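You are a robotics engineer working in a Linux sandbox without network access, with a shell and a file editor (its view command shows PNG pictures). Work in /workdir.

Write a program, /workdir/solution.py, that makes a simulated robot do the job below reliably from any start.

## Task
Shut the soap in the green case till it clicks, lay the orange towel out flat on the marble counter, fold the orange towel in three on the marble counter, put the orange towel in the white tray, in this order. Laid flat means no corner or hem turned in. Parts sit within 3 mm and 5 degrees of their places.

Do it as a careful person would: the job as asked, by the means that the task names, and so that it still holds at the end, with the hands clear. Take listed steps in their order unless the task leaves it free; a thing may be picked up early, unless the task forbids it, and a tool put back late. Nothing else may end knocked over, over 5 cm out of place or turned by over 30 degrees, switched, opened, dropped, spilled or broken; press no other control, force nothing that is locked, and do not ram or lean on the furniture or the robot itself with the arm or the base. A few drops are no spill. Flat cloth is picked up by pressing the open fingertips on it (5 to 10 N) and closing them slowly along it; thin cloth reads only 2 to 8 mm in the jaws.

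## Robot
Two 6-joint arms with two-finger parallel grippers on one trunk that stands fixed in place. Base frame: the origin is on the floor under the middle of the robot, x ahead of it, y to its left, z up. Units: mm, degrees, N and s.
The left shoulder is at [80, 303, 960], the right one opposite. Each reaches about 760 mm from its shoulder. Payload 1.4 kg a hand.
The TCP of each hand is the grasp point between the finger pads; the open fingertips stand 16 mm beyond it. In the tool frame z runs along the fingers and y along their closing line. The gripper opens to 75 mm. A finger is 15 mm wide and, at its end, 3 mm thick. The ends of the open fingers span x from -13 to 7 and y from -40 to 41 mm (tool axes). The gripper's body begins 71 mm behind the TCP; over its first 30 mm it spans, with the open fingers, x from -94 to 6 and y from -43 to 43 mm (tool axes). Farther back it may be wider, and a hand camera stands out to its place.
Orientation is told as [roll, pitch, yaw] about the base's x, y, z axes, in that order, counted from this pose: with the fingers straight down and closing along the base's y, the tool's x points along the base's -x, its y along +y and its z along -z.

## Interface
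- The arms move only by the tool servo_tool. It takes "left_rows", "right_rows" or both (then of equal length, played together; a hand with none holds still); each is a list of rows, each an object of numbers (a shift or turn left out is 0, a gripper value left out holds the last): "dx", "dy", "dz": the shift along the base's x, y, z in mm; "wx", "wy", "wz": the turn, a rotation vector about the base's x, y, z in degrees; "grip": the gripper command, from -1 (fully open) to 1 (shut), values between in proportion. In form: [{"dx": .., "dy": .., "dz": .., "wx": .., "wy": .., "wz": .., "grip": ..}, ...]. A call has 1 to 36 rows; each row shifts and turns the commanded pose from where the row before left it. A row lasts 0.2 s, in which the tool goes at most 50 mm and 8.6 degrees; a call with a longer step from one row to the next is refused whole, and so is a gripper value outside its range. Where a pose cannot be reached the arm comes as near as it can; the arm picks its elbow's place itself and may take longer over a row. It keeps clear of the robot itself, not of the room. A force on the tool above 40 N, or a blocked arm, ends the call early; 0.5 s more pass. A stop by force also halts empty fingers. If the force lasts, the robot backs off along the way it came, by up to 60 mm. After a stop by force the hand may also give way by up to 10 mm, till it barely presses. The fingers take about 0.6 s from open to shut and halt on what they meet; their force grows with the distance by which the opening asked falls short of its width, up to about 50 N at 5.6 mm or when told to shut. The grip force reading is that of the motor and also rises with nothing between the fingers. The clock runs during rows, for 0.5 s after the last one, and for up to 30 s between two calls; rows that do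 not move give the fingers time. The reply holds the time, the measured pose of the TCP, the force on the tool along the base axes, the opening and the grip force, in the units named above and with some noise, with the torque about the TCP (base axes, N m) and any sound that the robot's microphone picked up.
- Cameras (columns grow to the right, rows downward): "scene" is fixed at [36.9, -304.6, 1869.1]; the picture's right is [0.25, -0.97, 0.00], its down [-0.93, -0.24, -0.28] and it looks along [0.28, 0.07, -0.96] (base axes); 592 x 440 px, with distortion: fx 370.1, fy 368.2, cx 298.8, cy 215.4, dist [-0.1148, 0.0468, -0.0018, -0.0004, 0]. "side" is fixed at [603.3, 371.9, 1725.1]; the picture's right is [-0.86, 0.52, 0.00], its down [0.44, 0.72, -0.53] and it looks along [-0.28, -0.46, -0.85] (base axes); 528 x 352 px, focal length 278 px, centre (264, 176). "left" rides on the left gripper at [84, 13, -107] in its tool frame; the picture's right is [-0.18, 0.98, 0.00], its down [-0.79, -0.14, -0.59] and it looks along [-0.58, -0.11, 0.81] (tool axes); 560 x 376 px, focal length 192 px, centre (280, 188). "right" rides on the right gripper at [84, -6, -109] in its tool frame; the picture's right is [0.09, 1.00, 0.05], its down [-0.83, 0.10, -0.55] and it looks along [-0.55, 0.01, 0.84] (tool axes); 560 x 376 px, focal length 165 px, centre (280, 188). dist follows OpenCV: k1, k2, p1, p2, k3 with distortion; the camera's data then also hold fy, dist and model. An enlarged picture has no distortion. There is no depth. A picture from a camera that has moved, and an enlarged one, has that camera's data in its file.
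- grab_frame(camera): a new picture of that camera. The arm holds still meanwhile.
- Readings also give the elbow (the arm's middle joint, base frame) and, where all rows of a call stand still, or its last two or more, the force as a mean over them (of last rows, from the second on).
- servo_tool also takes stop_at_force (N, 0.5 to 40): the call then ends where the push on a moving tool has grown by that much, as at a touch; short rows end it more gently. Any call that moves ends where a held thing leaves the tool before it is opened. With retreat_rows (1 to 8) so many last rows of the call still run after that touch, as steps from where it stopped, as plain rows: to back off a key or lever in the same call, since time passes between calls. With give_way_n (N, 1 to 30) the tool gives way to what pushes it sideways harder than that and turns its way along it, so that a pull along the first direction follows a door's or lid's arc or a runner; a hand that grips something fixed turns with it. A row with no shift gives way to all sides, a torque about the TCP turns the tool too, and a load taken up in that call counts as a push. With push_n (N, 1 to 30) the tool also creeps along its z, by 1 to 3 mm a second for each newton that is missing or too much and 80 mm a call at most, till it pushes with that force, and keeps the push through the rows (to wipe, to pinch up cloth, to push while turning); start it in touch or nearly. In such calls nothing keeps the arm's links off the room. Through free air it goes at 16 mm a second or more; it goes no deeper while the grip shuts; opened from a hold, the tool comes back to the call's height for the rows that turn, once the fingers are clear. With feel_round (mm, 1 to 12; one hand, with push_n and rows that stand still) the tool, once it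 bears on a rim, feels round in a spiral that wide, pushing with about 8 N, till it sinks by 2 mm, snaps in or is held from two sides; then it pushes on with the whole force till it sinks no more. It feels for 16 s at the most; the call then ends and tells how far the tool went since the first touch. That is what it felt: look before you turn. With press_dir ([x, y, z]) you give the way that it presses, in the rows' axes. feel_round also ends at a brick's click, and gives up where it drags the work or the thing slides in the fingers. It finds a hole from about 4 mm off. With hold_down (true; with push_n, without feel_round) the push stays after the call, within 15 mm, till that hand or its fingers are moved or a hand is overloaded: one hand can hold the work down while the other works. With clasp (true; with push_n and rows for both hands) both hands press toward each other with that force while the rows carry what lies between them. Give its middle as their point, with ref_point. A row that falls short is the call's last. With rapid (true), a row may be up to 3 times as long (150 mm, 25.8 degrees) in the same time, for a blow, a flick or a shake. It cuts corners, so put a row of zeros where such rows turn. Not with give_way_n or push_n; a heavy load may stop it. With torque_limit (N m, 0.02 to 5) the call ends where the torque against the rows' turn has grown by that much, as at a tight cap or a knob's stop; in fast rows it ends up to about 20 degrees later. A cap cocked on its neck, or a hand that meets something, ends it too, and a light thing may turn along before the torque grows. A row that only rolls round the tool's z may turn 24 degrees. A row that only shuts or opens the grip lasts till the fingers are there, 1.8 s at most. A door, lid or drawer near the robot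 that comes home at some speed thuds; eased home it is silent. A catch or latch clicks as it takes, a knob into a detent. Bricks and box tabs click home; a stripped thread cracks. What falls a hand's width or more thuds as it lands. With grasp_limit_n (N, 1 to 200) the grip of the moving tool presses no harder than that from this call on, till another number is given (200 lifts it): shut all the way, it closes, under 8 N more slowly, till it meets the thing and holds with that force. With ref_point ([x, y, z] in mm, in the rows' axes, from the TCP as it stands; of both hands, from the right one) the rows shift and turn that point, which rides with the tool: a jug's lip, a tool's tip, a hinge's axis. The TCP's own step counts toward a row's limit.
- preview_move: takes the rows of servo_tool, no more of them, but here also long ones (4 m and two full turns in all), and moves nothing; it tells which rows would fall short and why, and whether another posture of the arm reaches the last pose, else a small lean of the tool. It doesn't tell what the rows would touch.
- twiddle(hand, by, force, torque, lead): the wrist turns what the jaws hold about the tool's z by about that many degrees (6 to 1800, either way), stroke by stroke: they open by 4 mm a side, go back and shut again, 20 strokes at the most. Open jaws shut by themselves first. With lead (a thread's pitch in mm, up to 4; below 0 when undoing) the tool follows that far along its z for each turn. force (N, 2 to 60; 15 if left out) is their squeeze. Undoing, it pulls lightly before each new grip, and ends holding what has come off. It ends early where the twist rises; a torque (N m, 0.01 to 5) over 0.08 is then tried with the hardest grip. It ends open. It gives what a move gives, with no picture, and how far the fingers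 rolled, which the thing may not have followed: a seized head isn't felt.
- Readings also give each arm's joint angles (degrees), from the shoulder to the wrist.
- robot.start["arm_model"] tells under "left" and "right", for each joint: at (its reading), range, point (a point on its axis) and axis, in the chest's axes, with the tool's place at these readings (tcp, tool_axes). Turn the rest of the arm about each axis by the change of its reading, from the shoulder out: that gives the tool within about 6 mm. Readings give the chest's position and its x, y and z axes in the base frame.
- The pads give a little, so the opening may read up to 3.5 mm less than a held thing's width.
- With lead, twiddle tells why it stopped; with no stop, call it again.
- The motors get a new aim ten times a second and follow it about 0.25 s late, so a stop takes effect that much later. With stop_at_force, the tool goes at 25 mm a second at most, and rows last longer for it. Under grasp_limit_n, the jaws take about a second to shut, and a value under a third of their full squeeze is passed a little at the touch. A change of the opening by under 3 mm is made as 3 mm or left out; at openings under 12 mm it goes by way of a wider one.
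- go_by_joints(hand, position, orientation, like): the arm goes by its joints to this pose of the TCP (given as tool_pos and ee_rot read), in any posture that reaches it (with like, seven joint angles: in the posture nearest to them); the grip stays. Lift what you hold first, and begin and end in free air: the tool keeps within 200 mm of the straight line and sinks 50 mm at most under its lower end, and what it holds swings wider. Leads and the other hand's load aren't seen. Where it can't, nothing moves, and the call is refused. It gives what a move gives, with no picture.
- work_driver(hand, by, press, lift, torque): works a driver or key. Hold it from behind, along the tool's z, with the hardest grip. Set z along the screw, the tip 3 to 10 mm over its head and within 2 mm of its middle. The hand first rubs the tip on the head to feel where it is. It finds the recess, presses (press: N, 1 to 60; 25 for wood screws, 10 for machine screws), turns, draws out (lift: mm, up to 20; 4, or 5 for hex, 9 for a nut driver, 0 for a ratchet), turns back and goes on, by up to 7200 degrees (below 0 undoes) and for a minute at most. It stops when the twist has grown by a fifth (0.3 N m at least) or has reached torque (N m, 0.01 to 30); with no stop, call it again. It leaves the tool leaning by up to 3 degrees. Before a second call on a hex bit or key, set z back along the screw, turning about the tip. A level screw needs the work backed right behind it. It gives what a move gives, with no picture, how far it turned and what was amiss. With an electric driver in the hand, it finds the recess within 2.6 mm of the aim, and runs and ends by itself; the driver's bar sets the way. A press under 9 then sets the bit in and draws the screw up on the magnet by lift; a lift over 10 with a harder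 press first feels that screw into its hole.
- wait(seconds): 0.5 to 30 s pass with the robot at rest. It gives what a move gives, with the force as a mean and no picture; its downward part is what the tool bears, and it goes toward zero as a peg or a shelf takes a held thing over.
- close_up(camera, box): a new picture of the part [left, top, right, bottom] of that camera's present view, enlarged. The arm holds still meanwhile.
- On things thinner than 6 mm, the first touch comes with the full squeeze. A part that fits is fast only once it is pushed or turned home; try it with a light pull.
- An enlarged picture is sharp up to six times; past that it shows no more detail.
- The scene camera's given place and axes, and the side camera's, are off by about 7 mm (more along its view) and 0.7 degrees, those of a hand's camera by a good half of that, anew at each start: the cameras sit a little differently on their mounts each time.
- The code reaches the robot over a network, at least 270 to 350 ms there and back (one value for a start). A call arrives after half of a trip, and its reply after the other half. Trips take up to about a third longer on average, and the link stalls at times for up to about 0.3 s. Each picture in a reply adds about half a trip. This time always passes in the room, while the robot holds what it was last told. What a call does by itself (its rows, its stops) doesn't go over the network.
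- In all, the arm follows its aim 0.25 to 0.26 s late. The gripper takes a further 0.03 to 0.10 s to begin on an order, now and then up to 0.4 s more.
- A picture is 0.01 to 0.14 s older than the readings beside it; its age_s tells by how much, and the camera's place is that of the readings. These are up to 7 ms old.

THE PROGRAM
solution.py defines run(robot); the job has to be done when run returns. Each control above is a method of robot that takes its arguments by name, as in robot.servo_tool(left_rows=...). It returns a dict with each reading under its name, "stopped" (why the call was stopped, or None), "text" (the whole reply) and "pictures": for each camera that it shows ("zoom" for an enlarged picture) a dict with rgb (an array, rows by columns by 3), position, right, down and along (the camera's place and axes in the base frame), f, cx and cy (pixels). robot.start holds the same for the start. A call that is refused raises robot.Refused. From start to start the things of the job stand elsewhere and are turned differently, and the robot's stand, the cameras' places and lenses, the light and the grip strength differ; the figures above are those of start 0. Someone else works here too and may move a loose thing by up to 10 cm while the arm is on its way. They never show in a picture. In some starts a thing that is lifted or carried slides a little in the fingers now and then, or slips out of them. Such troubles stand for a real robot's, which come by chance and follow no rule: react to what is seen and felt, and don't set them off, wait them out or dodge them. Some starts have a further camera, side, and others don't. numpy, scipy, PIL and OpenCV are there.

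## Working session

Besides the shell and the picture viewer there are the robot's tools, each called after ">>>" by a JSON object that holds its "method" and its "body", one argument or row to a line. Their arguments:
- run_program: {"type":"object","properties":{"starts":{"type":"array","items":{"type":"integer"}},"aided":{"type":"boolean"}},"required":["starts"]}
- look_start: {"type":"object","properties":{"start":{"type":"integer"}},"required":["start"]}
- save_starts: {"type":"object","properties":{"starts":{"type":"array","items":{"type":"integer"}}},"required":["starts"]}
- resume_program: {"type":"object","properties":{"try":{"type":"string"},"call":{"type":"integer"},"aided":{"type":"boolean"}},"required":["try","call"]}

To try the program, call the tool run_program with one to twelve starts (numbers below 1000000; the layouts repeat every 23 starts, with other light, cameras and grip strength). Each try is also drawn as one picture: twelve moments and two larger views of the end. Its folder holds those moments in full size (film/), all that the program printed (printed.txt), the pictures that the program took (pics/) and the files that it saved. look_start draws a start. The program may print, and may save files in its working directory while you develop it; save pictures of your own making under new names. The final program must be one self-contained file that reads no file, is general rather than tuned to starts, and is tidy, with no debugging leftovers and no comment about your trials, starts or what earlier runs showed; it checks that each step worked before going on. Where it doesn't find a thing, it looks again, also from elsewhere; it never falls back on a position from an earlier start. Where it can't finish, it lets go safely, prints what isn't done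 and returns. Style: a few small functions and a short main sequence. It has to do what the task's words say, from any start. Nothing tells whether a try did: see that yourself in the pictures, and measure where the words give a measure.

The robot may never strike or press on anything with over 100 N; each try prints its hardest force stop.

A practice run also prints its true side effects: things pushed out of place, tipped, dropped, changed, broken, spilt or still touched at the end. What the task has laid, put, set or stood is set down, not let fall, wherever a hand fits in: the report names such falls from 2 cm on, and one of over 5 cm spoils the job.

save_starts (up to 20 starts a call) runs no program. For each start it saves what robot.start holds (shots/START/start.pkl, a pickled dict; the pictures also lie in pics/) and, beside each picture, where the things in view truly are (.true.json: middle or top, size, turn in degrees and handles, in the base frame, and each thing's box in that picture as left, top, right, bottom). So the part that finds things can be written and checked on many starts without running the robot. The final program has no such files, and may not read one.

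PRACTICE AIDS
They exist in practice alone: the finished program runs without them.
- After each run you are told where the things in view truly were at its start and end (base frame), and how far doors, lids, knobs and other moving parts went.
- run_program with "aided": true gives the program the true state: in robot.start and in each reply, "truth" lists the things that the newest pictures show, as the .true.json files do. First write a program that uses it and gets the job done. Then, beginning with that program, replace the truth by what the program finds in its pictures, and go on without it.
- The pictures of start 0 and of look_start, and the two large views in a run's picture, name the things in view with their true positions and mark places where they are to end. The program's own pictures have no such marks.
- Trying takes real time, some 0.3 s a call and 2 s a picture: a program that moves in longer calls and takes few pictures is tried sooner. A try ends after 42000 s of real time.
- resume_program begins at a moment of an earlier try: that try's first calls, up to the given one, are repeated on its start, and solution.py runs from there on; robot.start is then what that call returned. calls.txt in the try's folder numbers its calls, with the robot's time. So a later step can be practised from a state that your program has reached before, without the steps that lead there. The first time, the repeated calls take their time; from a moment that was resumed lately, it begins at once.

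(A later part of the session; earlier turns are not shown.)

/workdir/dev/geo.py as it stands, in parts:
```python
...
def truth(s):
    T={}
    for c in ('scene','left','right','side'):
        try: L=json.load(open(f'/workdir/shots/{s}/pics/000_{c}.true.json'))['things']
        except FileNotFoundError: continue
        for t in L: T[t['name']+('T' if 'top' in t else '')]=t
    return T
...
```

```bash
cd /workdir && cat src/d_towel.py dev/hooks.py dev/dbg.py solution.py dev/mont.py
```

```text
from c_counter import *


# ---------------------------------------------------------------- the towel

Corner = namedtuple("Corner", "flaw place inward angle")
Pinch = namedtuple("Pinch", "flaw hand tip axes twist")      # twist: the hand's yaw against the corner's inward heading


def cloth_corners(view):
    """The corners of the towel's outline, the cleanest right angles first."""
    edge = ndimage.gaussian_filter1d(outline(view.towel), 1.0, axis=0, mode="wrap")
    run = np.r_[0, np.cumsum(np.linalg.norm(np.diff(edge, axis=0), axis=1))]
    edge = view.place(np.column_stack([np.interp(np.arange(0, run[-1], 1 / view.step), run, c) for c in edge.T]))
    chord = np.linalg.norm(np.roll(edge, 14, 0) - np.roll(edge, -14, 0), axis=1)
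    creases = ndimage.gaussian_gradient_magnitude(np.log(view.rgb[..., 1] + 6), 1.5)
    inner, corners = grown(view.towel, -5), []
    for i in np.flatnonzero((chord < 25) & (chord == ndimage.minimum_filter1d(chord, 21, mode="wrap"))):
        legs = [edge[(i + way * np.arange(3, 26)) % len(edge)] for way in (1, -1)]
        ways = [unit(leg[-6:].mean(0) - leg[:6].mean(0)) for leg in legs]
        inward = unit(ways[0] + ways[1])
        near = inner & (np.linalg.norm(view.points - edge[i] - 25 * inward, axis=-1) < 20)
        if view.towel[np.linalg.norm(view.points - edge[i] - 8 * inward, axis=-1) < 2].sum() < 5 or near.sum() < 100:
            continue
        bow = sum(np.std(np.cross(leg - leg[0], way)[:, 2]) for leg, way in zip(legs, ways))
        angle = np.degrees(np.arccos(ways[0] @ ways[1]))
        flaw = abs(angle - 90) / 20 + bow / 1.5 + np.percentile(creases[near], 95) / 0.06
        corners.append(Corner(flaw, edge[i], heading(inward), angle))
    return sorted(corners, key=lambda corner: corner.flaw)


OPENING = 40.0                               # of the jaws, for a pinch


def crowding(counter, tip, yaw, lean):
    """Whether the fingers, or the camera of a leaning hand, would come down on another thing."""
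    ahead, aside, _ = ((counter.things - counter.local(tip)) @ rot(UP * (yaw - counter.yaw))).T
    return np.any((np.abs(aside) < 42) & (ahead < 55 - lean / 2) & (ahead > (-170 if lean > 25 else -25)))


def plan_pinch(counter, hand, corner):
    """The best Pinch near a corner, with the fingertips on the cloth; None where there is none."""
    view, options = counter.view, []
    margin = cv2.distanceTransform(view.towel.astype(np.uint8), cv2.DIST_L2, 5) * view.step
    spots = corner.place + np.array([[a, b, 0] for a in range(28, 46, 2) for b in (0, -3, 3)]) @ rot(-UP * corner.inward)
    for yaw in heading(corner.place - hand.root) + np.arange(-110, 111, 10):
        across = (OPENING / 2 + 1) * toward(yaw + 90)
        room = sample(margin, view.pixel([spots + across, spots - across]))
        flaws = np.linalg.norm(spots - corner.place, axis=1) / 30 + np.maximum(9 - room, 0).mean(0) / 6
        tip, facing = spots[flaws.argmin()], np.cos(np.radians(yaw - corner.inward))
        flaw = flaws.min() + (1 - facing**2) * (1.0 if corner.angle > 75 else 4.0) + 0.3 * max(facing, 0)
        for lean in range(0, 41, 5):
            axes = tool_axes(yaw, lean)
            if min(hand.slack(tip + UP * rise, axes) for rise in (-10, 50)) > 3 and not crowding(counter, tip, yaw, lean):
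                options.append(Pinch(flaw + abs(lean - 20 * max(facing, 0)) / 40, hand, tip, axes, yaw - corner.inward))
    return min(options, key=lambda option: option.flaw, default=None)


def pinch(counter, plan):
    """Presses the open fingertips on the cloth and shuts them along it; tells whether they hold it."""
    _, hand, tip, axes, _ = plan
    rows = hand.travel(tip + 60 * UP, axes, 70)
    hand.play([rows[0] | grip_row(OPENING)] + rows[1:])
    hand.sight(counter.view)
    hand.move(tip + 25 * UP, axes, 100)
    hand.settle(2.5, 2)
    hand.move(tip - 2 * UP, speed=50)
    DBG("press", hand, tip)
    hand.play([grip_row(width) for width in (30, 20, 0)], grasp_limit_n=200)
    DBG("shut", hand)
    return hand.width() > 1.0


def carry_rows(hand, tips, yaw):
    """One row to each of these places of the fingertips, turning to upright at this yaw on the way."""
    start = hand.goal[1]
    tilt = unit(np.cross(-UP, start[:, 2])) * np.degrees(np.arccos(min(-start[2, 2], 1)))
    first = hand.aim[0] + wrapped(heading((rot(-tilt) @ start)[:, 1]) - 90 - hand.aim[0])
    reach = heading(tips[-1] - hand.root)
    last = reach + np.clip(first - reach if yaw is None else wrapped(yaw - reach), -105, 105)
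    return hand.through([hand.joints(tip, hand.leaning(tip, rot(tilt * (1 - s)) @ tool_axes(first + (last - first) * s)))
                         for tip, s in zip(tips, np.arange(1, len(tips) + 1) / len(tips))])


def carry(hands, tips, yaws=None, speed=150.0):
    """Moves the fingertips of these hands in straight lines, in step with each other."""
    count = 1 + int(max(np.linalg.norm(tip - hand.goal[0]) for hand, tip in zip(hands, tips)) / (0.2 * speed))
    count = max(count, 12) if yaws else count
    return together(hands, [carry_rows(hand, np.linspace(hand.goal[0], tip, count + 1)[1:], yaw)
                            for hand, tip, yaw in zip(hands, tips, yaws or [None, None])])


def let_go(hands):
    together(hands, [[grip_row(OPENING)]] * len(hands))
    carry(hands, [hand.goal[0] + 90 * UP for hand in hands])


def draw_out(counter, plan):
    """Takes a corner and draws the towel out along the counter by it; returns where it was put down."""
    hand, (low, high) = plan.hand, counter.span
    end = counter.at(110, high - 70, 3)
    if pinch(counter, plan):
        depth, side, _ = counter.local(plan.tip)
        yaw = [plan.twist + counter.yaw - 90]
        if DBG("variant") and counter.local(counter.view.points[counter.view.towel].mean(0))[1] < high - 420:
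            way = [counter.at(depth, side, 70), counter.at(110, side + 150, 80), counter.at(110, high - 190, 30), end]
        else:
            way = [counter.at(depth, side, 150), counter.at(110, high - 480, 420), counter.at(110, high - 160, 40), end]
        if all(carry([hand], [tip], yaw if i == 1 else None) for i, tip in enumerate(way)):
            let_go([hand])
            return end
    let_go([hand])
    return None


def spread(counter, plans):
    """Takes two corners, stretches the towel between them and draws it over the front edge onto the counter."""
    hands, middle = [plan.hand for plan in plans], counter.span[1] - 245

    def both(depth, half, height, **options):
        return carry(hands, [counter.at(depth, middle + half, height), counter.at(depth, middle - half, height)], **options)

    if all(pinch(counter, plan) for plan in plans) and carry(hands, [hand.goal[0] + 100 * UP for hand in hands]):
        half = np.linalg.norm(plans[0].tip - plans[1].tip) / 2 - 25
        held = both(90, half, 290, yaws=[plan.twist + counter.yaw + way for plan, way in zip(plans, (-135, 135))])
        while held and half < 240 and 2 * half - np.linalg.norm(hands[0].pose()[0] - hands[1].pose()[0]) < 14:
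            half += 8
            held = both(90, half, 290)
            print(round(2 * half), round(2 * half - np.linalg.norm(hands[0].pose()[0] - hands[1].pose()[0])), end=" | ")
        half -= 5
        held = held and both(-30, half, 270)
        DBG("snap", "hang", counter.at(50, middle, 130))
        if held and all(both(depth, half, height, speed=100) for depth, height in ((-30, 200), (150, 40), (215, 3))):
            DBG("snap", "laid", counter.at(120, middle, 0))
            tips = [hand.goal[0] for hand in hands]
            let_go(hands)
            return tips
    let_go(hands)
    return []


def lay_out(counter, hands):
    """Works at the towel until it lies flat."""
    known = []
    for _ in range(6):
        park(hands)
        corners = cloth_corners(counter.look())
        DBG("look", counter, corners)
        if counter.view.towel.sum() > 85000 and len(corners) == 4 and corners[3].flaw < 2:
            return
        corners = [c._replace(flaw=min(c.flaw, 1.2)) if any(np.linalg.norm(c.place - k) < 55 for k in known) else c
                   for c in corners]
        plans = [[plan_pinch(counter, hand, corner) for corner in corners] for hand in hands]
        pairs = [(a.flaw + b.flaw + 0.3 * (p.flaw + q.flaw) + min(max(abs(gap - 380) - 25, 0) / 20, 1.5), p, q)
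                 for a, p in zip(corners, plans[0]) for b, q in zip(corners, plans[1])
                 if p and q and (gap := np.linalg.norm(a.place - b.place)) > 270 and a.place[1] > b.place[1] + 180]
        flaw, *pair = min(pairs, key=lambda option: option[0], default=[np.inf])
        print("pair", np.round(flaw, 1))
        if flaw < 6:
            known = spread(counter, pair)
        else:
            _, plan = min(((c.flaw + 0.3 * p.flaw, p) for c, p in zip(corners, plans[1]) if p), key=lambda option: option[0])
            end = draw_out(counter, plan)
            known = [] if end is None else [end]
import numpy as np,pickle,sys,traceback
import dbg
S={'n':0}
def DBG(what,*a):
    if what=='variant': return dbg.startno()%2
    if what=='press':
        h,tip=a;p,R=h.pose();print('  pinch',h.side,'at',S['C'].local(tip)[:2].round(),'yaw',round((h.yaw()+180)%360-180),'lean',round(np.degrees(np.arccos(-h.goal[1][2,2]*.99999))),'err',p-tip,h.reply[h.side+'_contact_force'][2],end=' ')
        if S.get('oc') is not None: d=np.linalg.norm((S['oc']-tip)[:,:2],axis=1);print('c%d %.0f'%(d.argmin(),d.min()),end=' ')
        dbg.hsnap(h,'press '+h.side)
    if what=='shut': print('w',a[0].width())
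    if what=='snap': print();dbg.snap(S['robot'],a[0],a[1])
    if what=='look':
        C,cs=a[:2];S['C']=C;v=C.view;t=dbg.things(S['robot'].grab_frame(camera='scene')).get('orange towel');S['n']+=1
        dbg.draw(v,'look %s'%(t and t['lies_open']),cs,*a[2:]);S['oc']=t and np.array(t['own_corners'])
        print('LOOK d%d'%dbg._n[0],v.towel.sum(),*([t['lies_open'],t['top_z'],C.local(S['oc']).astype(int).tolist()] if t else []))
        S.setdefault('open',[]).append(t and t['lies_open']);S['t']=t
        pickle.dump((v.rgb.astype('u1'),v.origin,C.origin,C.yaw,t),open('look%02d.pkl'%S['n'],'wb'))
def wrap(fn):
    def run(robot):
        S['robot']=robot;out=sys.stdout;sys.stdout=open('log.txt','w',buffering=1);msg=''
        try: fn(robot)
        except Exception as e: traceback.print_exc(file=sys.stdout);msg=repr(e)
        sys.stdout=out;print(S.get('open'),S.get('say',''),msg)
    return run
import numpy as np,cv2,pickle,time
from geo import project
np.set_printoptions(suppress=True,linewidth=200,precision=1)
def things(r):
    T={}
    for t in r.get('truth',[]): T[t['name']+('T' if 'top' in t else '')]=t
    return T
def zoom(robot,P,mm,cam='scene',cams=None):
    c=(cams or robot.start['pictures'])[cam];u,v=project(c,P);h=mm*c['f']/np.linalg.norm(c['position']-P)
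    H,W=c['rgb'].shape[:2]
    return robot.close_up(camera=cam,box=[float(max(0,u-h)),float(max(0,v-h)),float(min(W,u+h)),float(min(H,v+h))])
def extra(r): return {k:v for k,v in r.items() if not k.startswith(('left','right','chest','stopped')) and k not in('text','truth','pictures','time_s','arm_model') and v}
def log(a,tag=''):
    p,R=a.pose()
    print(tag,'t',a.reply['time_s'],'goal',a.goal[0],'err',p-a.goal[0],'F',a.reply.get(a.side+'_mean force',a.reply[a.side+'_contact_force']),'w',a.width(),extra(a.reply) or '')
def tw(r):
    t=things(r).get('orange towel')
    if t: print('   towel',np.array(t['own_corners']).astype(int).tolist(),t['lies_open'],t['top_z'])
    return t
import os
def startno(): return int(os.getcwd().split('start')[-1].split('_')[0])
class CF:
    def __init__(s,T):
        s.o=np.array(T['marble counterT']['top']);s.yaw=T['marble counterT']['yaw']+90;a=np.radians(s.yaw);s.R=np.array([[np.cos(a),-np.sin(a),0],[np.sin(a),np.cos(a),0],[0,0,1]])
    def __call__(s,x,y,z=0): return s.o+s.R@[x,y,z]
    def inv(s,p): return (np.array(p)-s.o)@s.R
_n=[0]
def draw(view,tag,corners=(),poly=None):
    im=view.rgb.astype('u1').copy()
    if getattr(view,'towel',None) is not None:
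        cs,_=cv2.findContours(view.towel.astype('u1'),cv2.RETR_EXTERNAL,cv2.CHAIN_APPROX_NONE)
    if poly is not None: cv2.polylines(im,[view.pixel(poly).round().astype('i4')],True,(0,120,0),1)
    im=np.ascontiguousarray(im.transpose(1,0,2)[::-1,::-1]);H,W=im.shape[:2]
    for c in corners:
        x,y=view.pixel(c[1]);p=(int(W-1-y),int(H-1-x));cv2.circle(im,p,4,(0,0,255),1);cv2.putText(im,'%.1f'%c[0],(p[0]+5,p[1]-5),0,.5,(0,0,255),1)
    cv2.putText(im,f'{startno()} {tag}',(5,20),0,.7,(0,0,0),2)
    _n[0]+=1;cv2.imwrite(f'd{_n[0]:02d}.png',im[...,::-1])
def snap(robot,tag,P=None,mm=330):
    cam='side' if 'side' in robot.start['pictures'] else 'scene'
    r=zoom(robot,P,mm,cam);im=r['pictures']['zoom']['rgb'].copy();cv2.putText(im,f'{startno()} {tag}',(5,20),0,.7,(0,0,0),2)
    _n[0]+=1;cv2.imwrite(f'd{_n[0]:02d}.png',im[...,::-1]);return r
def hsnap(h,tag,m=60):
    im=h.picture(np.array([[0,-30.,0],[0,30,0]]),m)['rgb'].copy();cv2.putText(im,f'{startno()} {tag}',(5,40),0,.7,(0,0,0),2)
    _n[0]+=1;cv2.imwrite(f'd{_n[0]:02d}.png',im[...,::-1])
import sys; sys.path[:0]=['/workdir/dev','/workdir/src']
from d_towel import *
from hooks import wrap
@wrap
def run(robot):
    H=L,R=Hand(robot,'left'),Hand(robot,'right');park(H)
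    C=Counter(robot);C.look()
    ys=C.span[1]-45
    for h,y in((L,ys-70),(R,ys-200)):
        p=C.at(70,y,70);h.play(h.travel(p,h.leaning(p,tool_axes(C.yaw-20)),60));print(h.find_fingertips(),h.mount);h.sight(C.view)
        park([h])
    lay_out(C,H)
import sys,glob,cv2,numpy as np
# usage: mont.py 'glob' cols width [indices]
f=sorted(glob.glob(sys.argv[1]));cols=int(sys.argv[2]);w=int(sys.argv[3])
if len(sys.argv)>4: f=eval('list(np.array(f)[%s])'%sys.argv[4])
ims=[]
h=None
for x in f:
    i=cv2.imread(x);h=h or int(w*i.shape[0]/i.shape[1]);s=min(w/i.shape[1],h/i.shape[0])
    i=cv2.resize(i,None,fx=s,fy=s,interpolation=cv2.INTER_AREA if s<1 else cv2.INTER_CUBIC)[:h,:w];o=np.zeros((h,w,3),'u1');o[:i.shape[0],:i.shape[1]]=i
    p=x.split('/');n=[q for q in p if 'start' in q];cv2.putText(o,(n[0].split('start')[1]+' ' if n else '')+p[-1][:-4],(3,14),0,.5,(255,0,0),1);ims.append(o)
while len(ims)%cols: ims.append(ims[0]*0)
cv2.imwrite('/workdir/v/a.png',np.vstack([np.hstack(ims[i:i+cols]) for i in range(0,len(ims),cols)]));print(len(f))
```

View /workdir/start0/pics/000_scene.png

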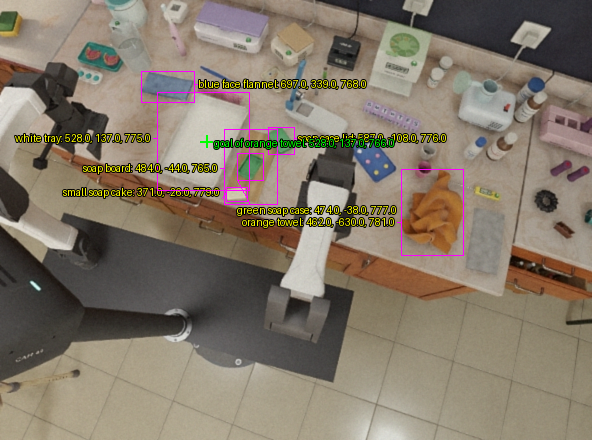

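```bash
cd /workdir && python dev/mont.py 'runs/019_start5/d*.png' 4 480 && grep -E "pinch|stopped|LOOK|\|" runs/019_start5/log.txt | cut -c1-220
```

```text
18
LOOK d1 32405 0.33 820.0 [[80, -317, 4], [222, -371, 4], [294, -335, 9], [67, -484, 7]]
  pinch right at [  77. -371.] yaw 83 lean 0 err [ 3.5 -2.8 10.3] 12.1 c0 54 w 3.0
LOOK d3 36072 0.37 818.0 [[111, 5, 8], [187, -173, 4], [199, -265, 4], [31, -199, 10]]
  pinch left at [108. -42.] yaw 70 lean 0 err [ 3.  -3.3 14.4] 9.2 c0 47 w 4.4
  pinch right at [ 201. -255.] yaw 62 lean 40 err [ 5.2  1.1 10.5] 6.6 c2 12 w 3.3
198 2 | 214 2 | 230 2 | 246 3 | 262 7 | 278 12 | 294 20 | 
LOOK d8 56851 0.58 803.0 [[168, -8, 4], [22, -201, 4], [215, -350, 4], [24, -94, 7]]
  pinch left at [  62. -113.] yaw -156 lean 0 err [-10.1  21.4   7.9] 6.2 c3 41 w 3.0
  pinch right at [ 209. -339.] yaw -89 lean 0 err [-0.3 -3.3  6.8] 7.1 c2 14 w 4.1
236 -17 | 252 -14 | 268 -16 | 284 -12 | 300 -16 | 316 -13 | 332 0 | 348 -2 | 364 8 | 380 12 | 396 27 | 
stopped: stopped in row 2 (left hand): the force on the tool passed its limit at 56 
LOOK d12 66271 0.7 775.0 [[-13, 21, -67], [14, -362, -79], [151, -381, 8], [169, 6, 4]]
  pinch left at [143. -31.] yaw 43 lean 0 err [-1.2 -7.9  2.2] 25.2 c3 46 w 4.1
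  pinch right at [ 124. -378.] yaw -55 lean 0 err [ 2.  -0.7  4.1] 6.5 c2 27 w 0.0
LOOK d15 65071 0.67 801.0 [[-4, 148, -28], [-12, -240, -90], [147, -256, 10], [172, 99, 10]]
  pinch right at [ 124. -255.] yaw -57 lean 0 err [ 0.  -1.9  6.7] 6.5 c2 24 w 4.1
LOOK d17 48153 0.5 797.0 [[49, -445, 17], [148, -109, 4], [77, 20, 24], [101, -290, 4]]
  pinch right at [ 96. -40.] yaw 112 lean 0 err [2.6 2.2 9.5] 8.1 c2 63 w 4.1
```

View /workdir/v/a.png

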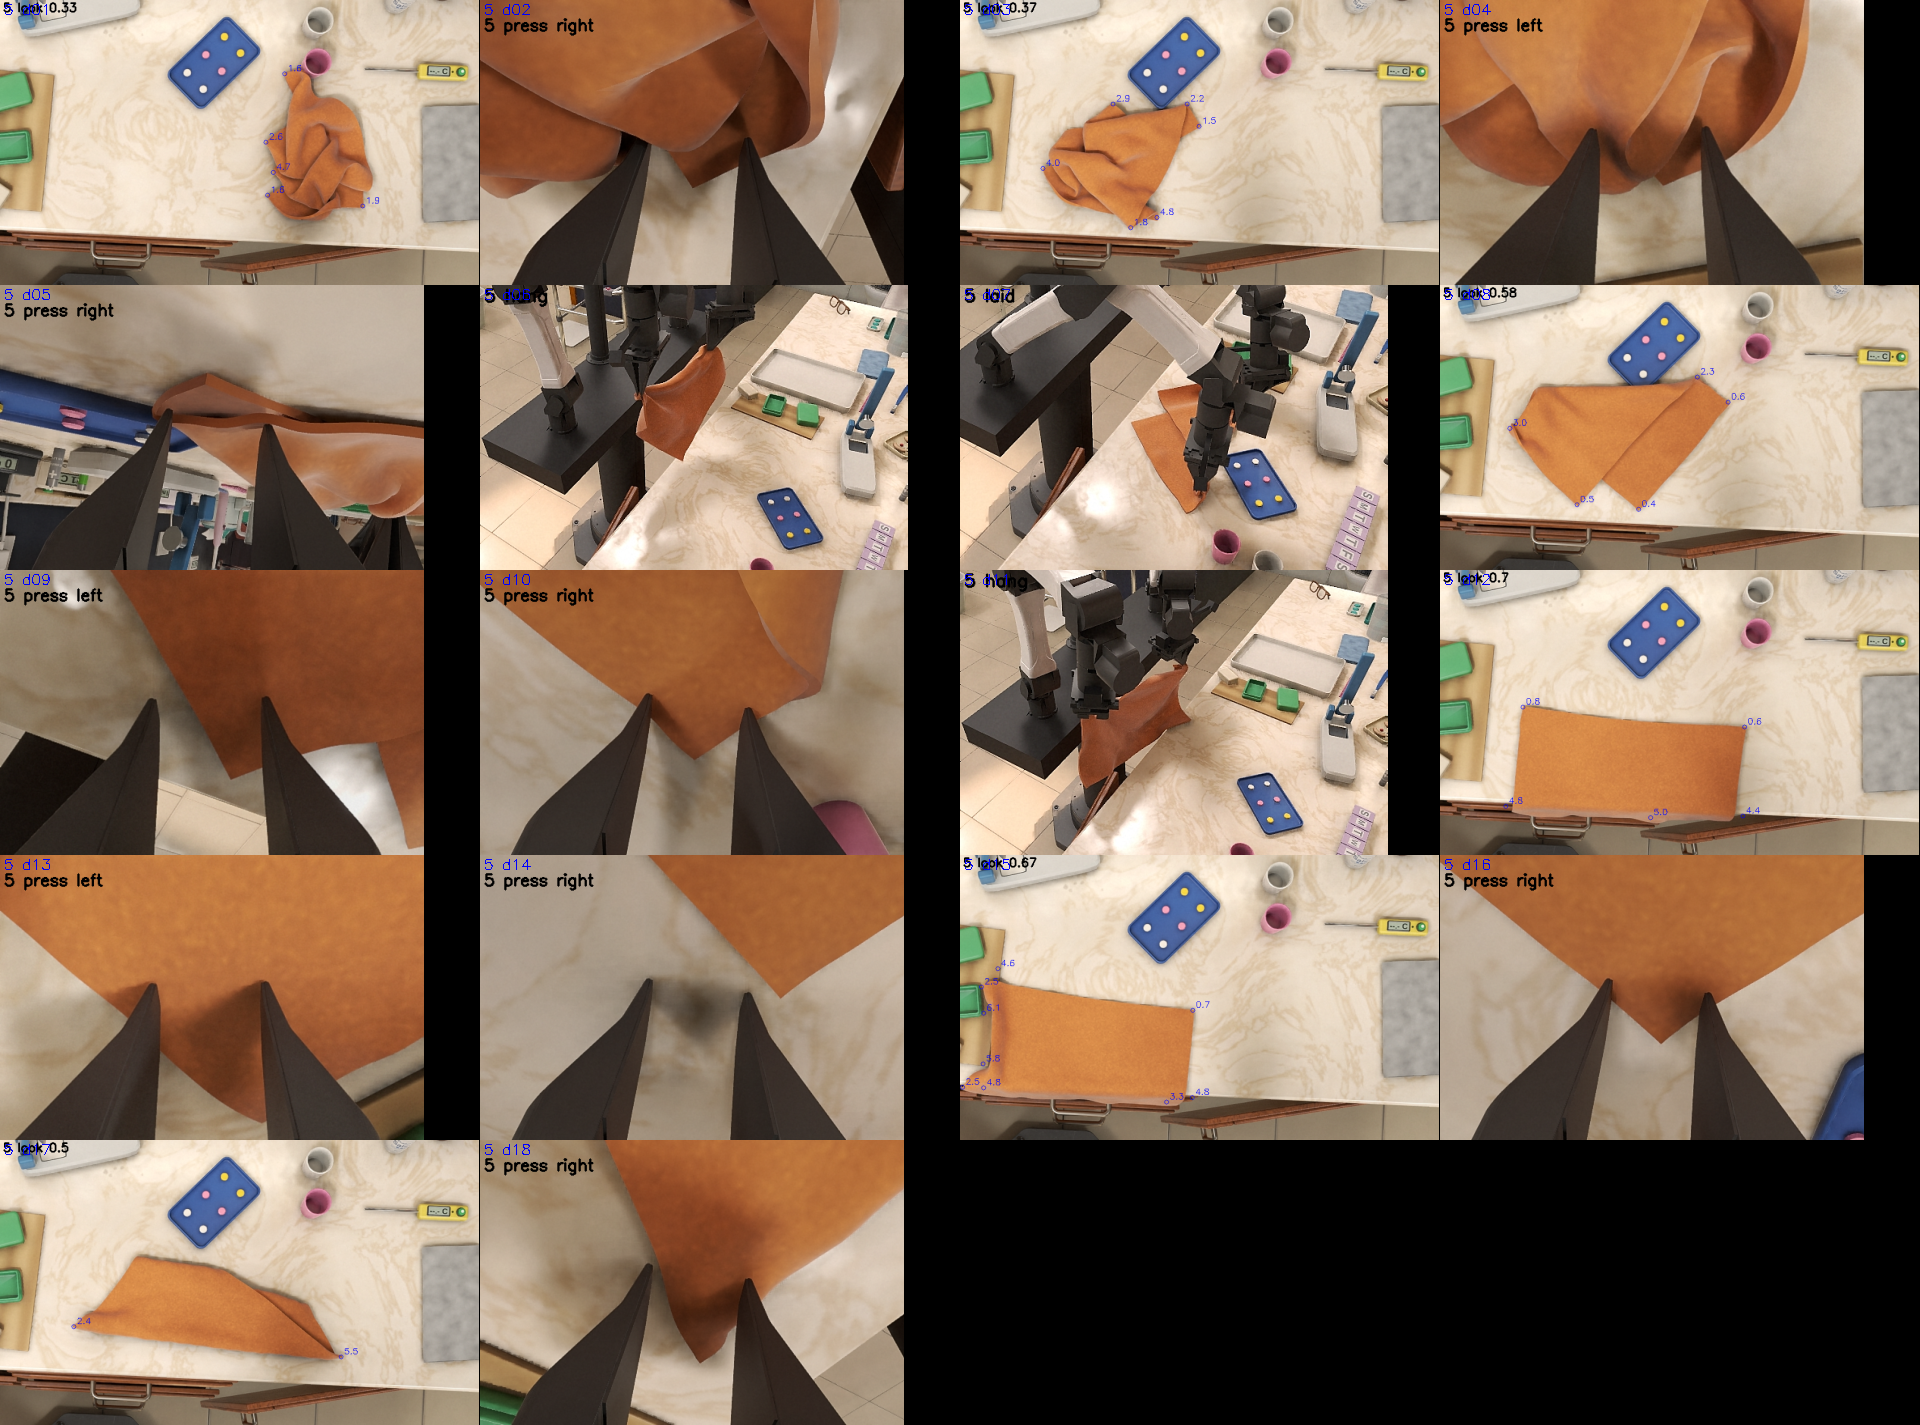

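```bash
cd /workdir && cat dev/geo.py && cat > dev/t8.py <<'E'
import sys; sys.path[:0]=['/workdir/dev','/workdir/src']
from geo import *
import numpy as np, dbg
for s in range(40):
    T=truth(s)
    C=dbg.CF(T)
    L=np.array([60,300]);R=np.array([60,-300])
    b=C.inv(T['soap boardT']['top'] if 'soap boardT' in T else T['soap board']['middle'])
    hi=b[1]-55
    def d(dep,side,B): return int(np.linalg.norm(C(-157+dep,side)[:2]-B))
    tw=C.inv(T['orange towel']['middle'])
    print(s,C.o[:2].astype(int),round(C.yaw),'edge',int(hi),'heap',tw[:2].astype(int),'| L near/far',d(30,hi-50,L),d(210,hi-50,L),'R near/far',d(30,hi-385,R),d(210,hi-385,R),'| R@left',d(120,hi-50,R),'L@right',d(120,hi-385,L),'| heap R',d(tw[0]+157,tw[1],R),'L',d(tw[0]+157,tw[1],L))
E
python dev/t8.py
```

```text
import pickle,cv2,numpy as np,json
def load(s): return pickle.load(open(f'/workdir/shots/{s}/start.pkl','rb'))
def truth(s):
    T={}
    for c in ('scene','left','right','side'):
        try: L=json.load(open(f'/workdir/shots/{s}/pics/000_{c}.true.json'))['things']
        except FileNotFoundError: continue
        for t in L: T[t['name']+('T' if 'top' in t else '')]=t
    return T
def project(c,P):
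    d=np.asarray(P,float)-c['position']
    z=d@c['along'];x=d@c['right']/z;y=d@c['down']/z
    if 'dist' in c:
        k1,k2,p1,p2,k3=c['dist'];r=x*x+y*y;g=1+k1*r+k2*r*r+k3*r**3
        x,y=x*g+2*p1*x*y+p2*(r+2*x*x),y*g+p1*(r+2*y*y)+2*p2*x*y
    return np.stack([c['f']*x+c['cx'],c.get('fy',c['f'])*y+c['cy']],-1)
def top(c,z,x0,x1,y0,y1,mm):
    X,Y=np.meshgrid(np.arange(x1,x0,-mm),np.arange(y1,y0,-mm),indexing='ij')
    uv=project(c,np.stack([X,Y,X*0+z],-1)).astype('f4')
    return cv2.remap(c['rgb'],uv[...,0]-.5,uv[...,1]-.5,cv2.INTER_CUBIC)
def pic(path):
    c=json.load(open(path.replace('.png','.json')));c={k:(np.array(v) if isinstance(v,list) else v) for k,v in c.items()};c['rgb']=cv2.imread(path)[...,::-1].copy();return cTraceback (most recent call last):
  File "/workdir/dev/t8.py", line 8, in <module>
    b=C.inv(T['soap boardT']['top'] if 'soap boardT' in T else T['soap board']['middle'])
                                                               ~~~~~~~~~~~~~~~^^^^^^^^^^
KeyError: 'middle'
```

```bash
cd /workdir && python - <<'E'
import sys; sys.path[:0]=['/workdir/dev','/workdir/src']
from geo import *
for k,v in truth(1).items(): print(k,v)
E
```

```text
green soap case {'name': 'green soap case', 'centre': [397.0, 104.0, 773.0], 'size': [56.0, 84.0, 18.0], 'yaw': 7.0, 'tilt': 0, 'foot_top_z': [764.0, 782.0], 'box': [223, 200, 245, 225]}
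small soap cake {'name': 'small soap cake', 'centre': [306.0, 69.0, 775.0], 'size': [36.0, 62.0, 22.0], 'yaw': 83.0, 'tilt': 0, 'foot_top_z': [764.0, 786.0], 'box': [246, 191, 264, 203]}
soap case lid {'name': 'soap case lid', 'centre': [517.0, 72.0, 772.0], 'size': [56.0, 84.0, 20.0], 'yaw': -123.0, 'tilt': 6, 'foot_top_z': [758.0, 787.0], 'box': [185, 205, 212, 224]}
orange towel {'name': 'orange towel', 'centre': [493.0, -447.0, 776.0], 'corners': [[657.0, -418.0, 764.0], [392.0, -402.0, 769.0], [407.0, -536.0, 764.0], [656.0, -434.0, 769.0]], 'top_z': 812.0, 'own_corners': [[440.0, -370.0, 761.0], [573.0, -432.0, 761.0], [657.0, -418.0, 764.0], [407.0, -536.0, 764.0]], 'lies_open': 0.33, 'box': [140, 93, 204, 127]}
marble counterT {'name': 'marble counter', 'top': [404.0, 146.0, 758.0], 'size': [1320.0, 314.0], 'yaw': -84.0}
white trayT {'name': 'white tray', 'top': [416.0, 310.0, 762.0], 'size': [296.0, 196.0], 'yaw': 5.0}
white tray {'name': 'white tray', 'centre': [416.0, 310.0, 770.0], 'size': [305.0, 205.0, 25.0], 'yaw': 5.0, 'tilt': 0, 'foot_top_z': [758.0, 783.0], 'box': [191, 227, 299, 314]}
tablet {'name': 'tablet', 'centre': [598.0, -210.0, 764.0], 'size': [13.0, 13.0, 5.0], 'yaw': -32.0, 'tilt': 0, 'foot_top_z': [762.0, 767.0]}
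blue face flannel {'name': 'blue face flannel', 'centre': [534.0, 552.0, 763.0], 'corners': [[562.0, 645.0, 761.0], [480.0, 626.0, 761.0], [514.0, 460.0, 761.0], [596.0, 479.0, 761.0]], 'top_z': 768.0, 'own_corners': [[514.0, 460.0, 761.0], [515.0, 462.0, 766.0], [483.0, 626.0, 766.0], [480.0, 626.0, 761.0]], 'lies_open': 0.56, 'box': [203, 323, 243, 352]}
tablet counting tray {'name': 'tablet counting tray', 'centre': [581.0, -199.0, 763.0], 'size': [150.0, 90.0, 10.0], 'yaw': -122.0, 'tilt': 0, 'foot_top_z': [758.0, 768.0], 'box': [150, 145, 185, 179]}
soap board {'name': 'soap board', 'centre': [406.0, 117.0, 761.0], 'size': [240.0, 110.0, 6.0], 'yaw': 1.0, 'tilt': 0, 'foot_top_z': [758.0, 764.0], 'box': [198, 199, 267, 241]}
comb {'name': 'comb', 'centre': [588.0, 367.0, 760.0], 'size': [165.0, 35.0, 5.0], 'yaw': -86.0, 'tilt': 0, 'foot_top_z': [758.0, 763.0], 'box': [185, 275, 211, 328]}
```

```bash
cd /workdir && sed -i "s/T\['soap boardT'\]\['top'\] if 'soap boardT' in T else T\['soap board'\]\['middle'\]/T['soap board']['centre']/; s/\['middle'\]/['centre']/" dev/t8.py && python dev/t8.py
```

```text
0 [494 -35] -4 edge -64 heap [   9 -595] | L near/far 532 659 R near/far 326 492 | R@left 418 L@right 862 | heap R 520 L 1013
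1 [404 146] 6 edge -84 heap [  26 -599] | L near/far 379 498 R near/far 268 445 | R@left 445 L@right 718 | heap R 457 L 863
2 [416 264] 3 edge -103 heap [   6 -569] | L near/far 307 456 R near/far 264 441 | R@left 523 L@right 628 | heap R 392 L 720Traceback (most recent call last):
  File "/workdir/dev/t8.py", line 8, in <module>
    b=C.inv(T['soap board']['centre'])
            ~^^^^^^^^^^^^^^
KeyError: 'soap board'
```

```bash
cd /workdir && sed -i "s/b=C.inv(T\['soap board'\]\['centre'\])/b=C.inv(T['soap board']['centre']) if 'soap board' in T else [0,-25]/; s/tw=C.inv(T\['orange towel'\]\['centre'\])/tw=C.inv(T['orange towel']['centre']) if 'orange towel' in T else np.array([0,-575])/" dev/t8.py && python dev/t8.py
```

```text
0 [494 -35] -4 edge -64 heap [   9 -595] | L near/far 532 659 R near/far 326 492 | R@left 418 L@right 862 | heap R 520 L 1013
1 [404 146] 6 edge -84 heap [  26 -599] | L near/far 379 498 R near/far 268 445 | R@left 445 L@right 718 | heap R 457 L 863
2 [416 264] 3 edge -103 heap [   6 -569] | L near/far 307 456 R near/far 264 441 | R@left 523 L@right 628 | heap R 392 L 720
3 [392  -6] 3 edge -80 heap [  27 -608] | L near/far 490 583 R near/far 289 442 | R@left 342 L@right 835 | heap R 500 L 992
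4 [431  62] 6 edge -80 heap [  -6 -563] | L near/far 460 567 R near/far 314 481 | R@left 416 L@right 801 | heap R 467 L 904
5 [483 144] -2 edge -77 heap [ -18 -537] | L near/far 403 550 R near/far 280 460 | R@left 496 L@right 719 | heap R 397 L 793
6 [528 223] 3 edge -58 heap [ -37 -591] | L near/far 396 557 R near/far 371 550 | R@left 600 L@right 692 | heap R 467 L 813
7 [462 152] -2 edge -64 heap [ -21 -590] | L near/far 374 522 R near/far 259 439 | R@left 495 L@right 690 | heap R 385 L 820
8 [472 219] 7 edge -73 heap [ -33 -579] | L near/far 372 518 R near/far 345 525 | R@left 553 L@right 691 | heap R 452 L 798
9 [424 113] 5 edge -62 heap [  -5 -545] | L near/far 396 518 R near/far 279 456 | R@left 449 L@right 733 | heap R 426 L 836
10 [388 452] 7 edge -87 heap [ -27 -571] | L near/far 218 397 R near/far 372 525 | R@left 684 L@right 474 | heap R 411 L 558
11 [395 137] -3 edge -80 heap [ -10 -571] | L near/far 349 482 R near/far 185 364 | R@left 424 L@right 682 | heap R 323 L 790
12 [498 184] 6 edge -63 heap [ -21 -571] | L near/far 404 550 R near/far 359 539 | R@left 552 L@right 722 | heap R 483 L 835
13 [415 237] 4 edge -80 heap [ -12 -575] | L near/far 311 457 R near/far 268 446 | R@left 520 L@right 635 | heap R 384 L 744
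14 [445 215] 6 edge -64 heap [   1 -595] | L near/far 343 489 R near/far 310 490 | R@left 536 L@right 665 | heap R 455 L 812
15 [582  95] 2 edge -80 heap [  25 -578] | L near/far 524 668 R near/far 417 595 | R@left 556 L@right 837 | heap R 596 L 966
16 [385 164] 3 edge -64 heap [  -2 -597] | L near/far 328 457 R near/far 221 401 | R@left 455 L@right 664 | heap R 378 L 814
17 [422 266] 4 edge -83 heap [   1 -603] | L near/far 301 454 R near/far 282 459 | R@left 544 L@right 618 | heap R 407 L 754
18 [502 227] -3 edge -78 heap [ -36 -598] | L near/far 364 529 R near/far 299 474 | R@left 564 L@right 656 | heap R 380 L 766
19 [437 149] 5 edge -66 heap [ -12 -595] | L near/far 381 512 R near/far 290 469 | R@left 480 L@right 713 | heap R 440 L 853
20 [394 114] -4 edge -97 heap [ -16 -595] | L near/far 379 505 R near/far 183 360 | R@left 393 L@right 715 | heap R 328 L 826
21 [413 610] 1 edge -84 heap [  -5 -555] | L near/far 286 444 R near/far 496 605 | R@left 837 L@right 361 | heap R 502 L 433
22 [550 270] -6 edge -69 heap [   1 -548] | L near/far 376 552 R near/far 342 507 | R@left 633 L@right 627 | heap R 434 L 721
23 [494 -35] -4 edge -80 heap [   9 -595] | L near/far 544 669 R near/far 334 497 | R@left 411 L@right 875 | heap R 520 L 1013
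24 [393 246] 6 edge -85 heap [  26 -599] | L near/far 298 439 R near/far 264 442 | R@left 512 L@right 628 | heap R 424 L 772
25 [516 269] 3 edge -103 heap [   6 -568] | L near/far 387 547 R near/far 362 541 | R@left 594 L@right 684 | heap R 492 L 774
26 [581 205] 3 edge -80 heap [  27 -608] | L near/far 462 621 R near/far 419 599 | R@left 616 L@right 757 | heap R 588 L 909
27 [530  71] 6 edge -79 heap [  -5 -562] | L near/far 514 641 R near/far 405 577 | R@left 506 L@right 845 | heap R 556 L 946
28 [483 144] -2 edge -77 heap [ -18 -537] | L near/far 403 550 R near/far 280 460 | R@left 496 L@right 719 | heap R 397 L 793
29 [535  73] 3 edge -80 heap [ -37 -591] | L near/far 508 641 R near/far 385 559 | R@left 506 L@right 833 | heap R 518 L 944
30 [505 -99] -2 edge -64 heap [ -21 -590] | L near/far 598 713 R near/far 388 543 | R@left 413 L@right 933 | heap R 559 L 1067
31 [429 163] 7 edge -72 heap [ -34 -579] | L near/far 376 503 R near/far 298 477 | R@left 484 L@right 710 | heap R 421 L 822
32 [424 113] 5 edge -62 heap [  -5 -545] | L near/far 396 518 R near/far 279 456 | R@left 449 L@right 733 | heap R 426 L 836
33 [388 452] 7 edge -87 heap [ -27 -571] | L near/far 218 397 R near/far 372 525 | R@left 684 L@right 474 | heap R 411 L 558
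34 [395 137] -3 edge -80 heap [ -10 -571] | L near/far 349 482 R near/far 185 364 | R@left 424 L@right 682 | heap R 323 L 790
35 [443 229] 6 edge -64 heap [ -21 -571] | L near/far 333 482 R near/far 311 490 | R@left 545 L@right 653 | heap R 423 L 767
36 [468 190] 4 edge -80 heap [ -11 -574] | L near/far 382 526 R near/far 314 494 | R@left 521 L@right 704 | heap R 445 L 811
37 [445 214] 5 edge -63 heap [  12 -594] | L near/far 340 488 R near/far 302 482 | R@left 535 L@right 661 | heap R 455 L 812
38 [534  44] 2 edge -55 heap [  23 -576] | L near/far 507 641 R near/far 376 550 | R@left 500 L@right 831 | heap R 567 L 979
39 [385 164] 3 edge -64 heap [  -2 -597] | L near/far 328 457 R near/far 221 401 | R@left 455 L@right 664 | heap R 378 L 814
```

```bash
cd /workdir && python dev/mont.py 'runs/019_start2/d*.png' 5 384 && grep -E "pinch|stopped|LOOK|\|" runs/019_start2/log.txt | cut -c1-220
```

```text
24
LOOK d1 35103 0.36 821.0 [[131, -206, 2], [247, -298, 2], [328, -314, 7], [43, -378, 2]]
  pinch right at [  69. -368.] yaw -129 lean 0 err [0.6 0.4 6.1] 9.1 c3 27 w 3.9
LOOK d3 40189 0.41 811.0 [[158, -30, 2], [103, -255, 2], [215, -121, 2], [145, 122, 2]]
  pinch left at [127.  91.] yaw 42 lean 0 err [-0.4 -1.9  8.9] 8.1 c3 37 w 6.5
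  pinch right at [  98. -245.] yaw -36 lean 0 err [ 0.9  0.  10.8] 10.1 c1 11 w 6.0
LOOK d8 45094 0.46 809.0 [[49, -2, 3], [247, -240, 6], [135, -155, 2], [227, 101, 2]]
  pinch left at [211.  69.] yaw 15 lean 0 err [0.6 0.  6.9] 4.5 c3 36 w 7.8
  pinch right at [ 210. -215.] yaw -33 lean 0 err [0.3 2.4 9.3] 7.6 c1 46 w 4.4
LOOK d13 48856 0.5 815.0 [[32, 7, 3], [244, -222, 2], [14, -204, 5], [219, 87, 2]]
  pinch left at [187.  55.] yaw 53 lean 0 err [0.7 0.6 9.5] 7.4 c3 46 w 8.3
  pinch right at [  32. -182.] yaw 50 lean 20 err [ 2.9 -0.4  7.4] 17.1 c2 28 w 4.4
LOOK d18 57975 0.59 812.0 [[85, 114, 2], [25, -231, 2], [247, -202, 21], [238, 81, 10]]
  pinch left at [99. 86.] yaw -74 lean 20 err [ 2.7 -2.4  7.5] 9.2 c0 31 w 4.2
  pinch right at [  39. -205.] yaw 53 lean 20 err [1.8 0.3 7.2] 15.7 c1 31 w 3.6
stopped: stopped in row 8 (right hand): the held thing left the tool; the commanded 
LOOK d22 61172 0.63 815.0 [[59, 179, 4], [-10, -109, -70], [134, -244, 2], [98, 99, 2]]
  pinch left at [ 78. 153.] yaw -76 lean 20 err [ 0.1 -0.2  6.2] 10.4 c0 32 w 3.6
  pinch right at [ 123. -215.] yaw -72 lean 0 err [-1.3  1.   7.4] 8.2 c2 32 w 0.0
```

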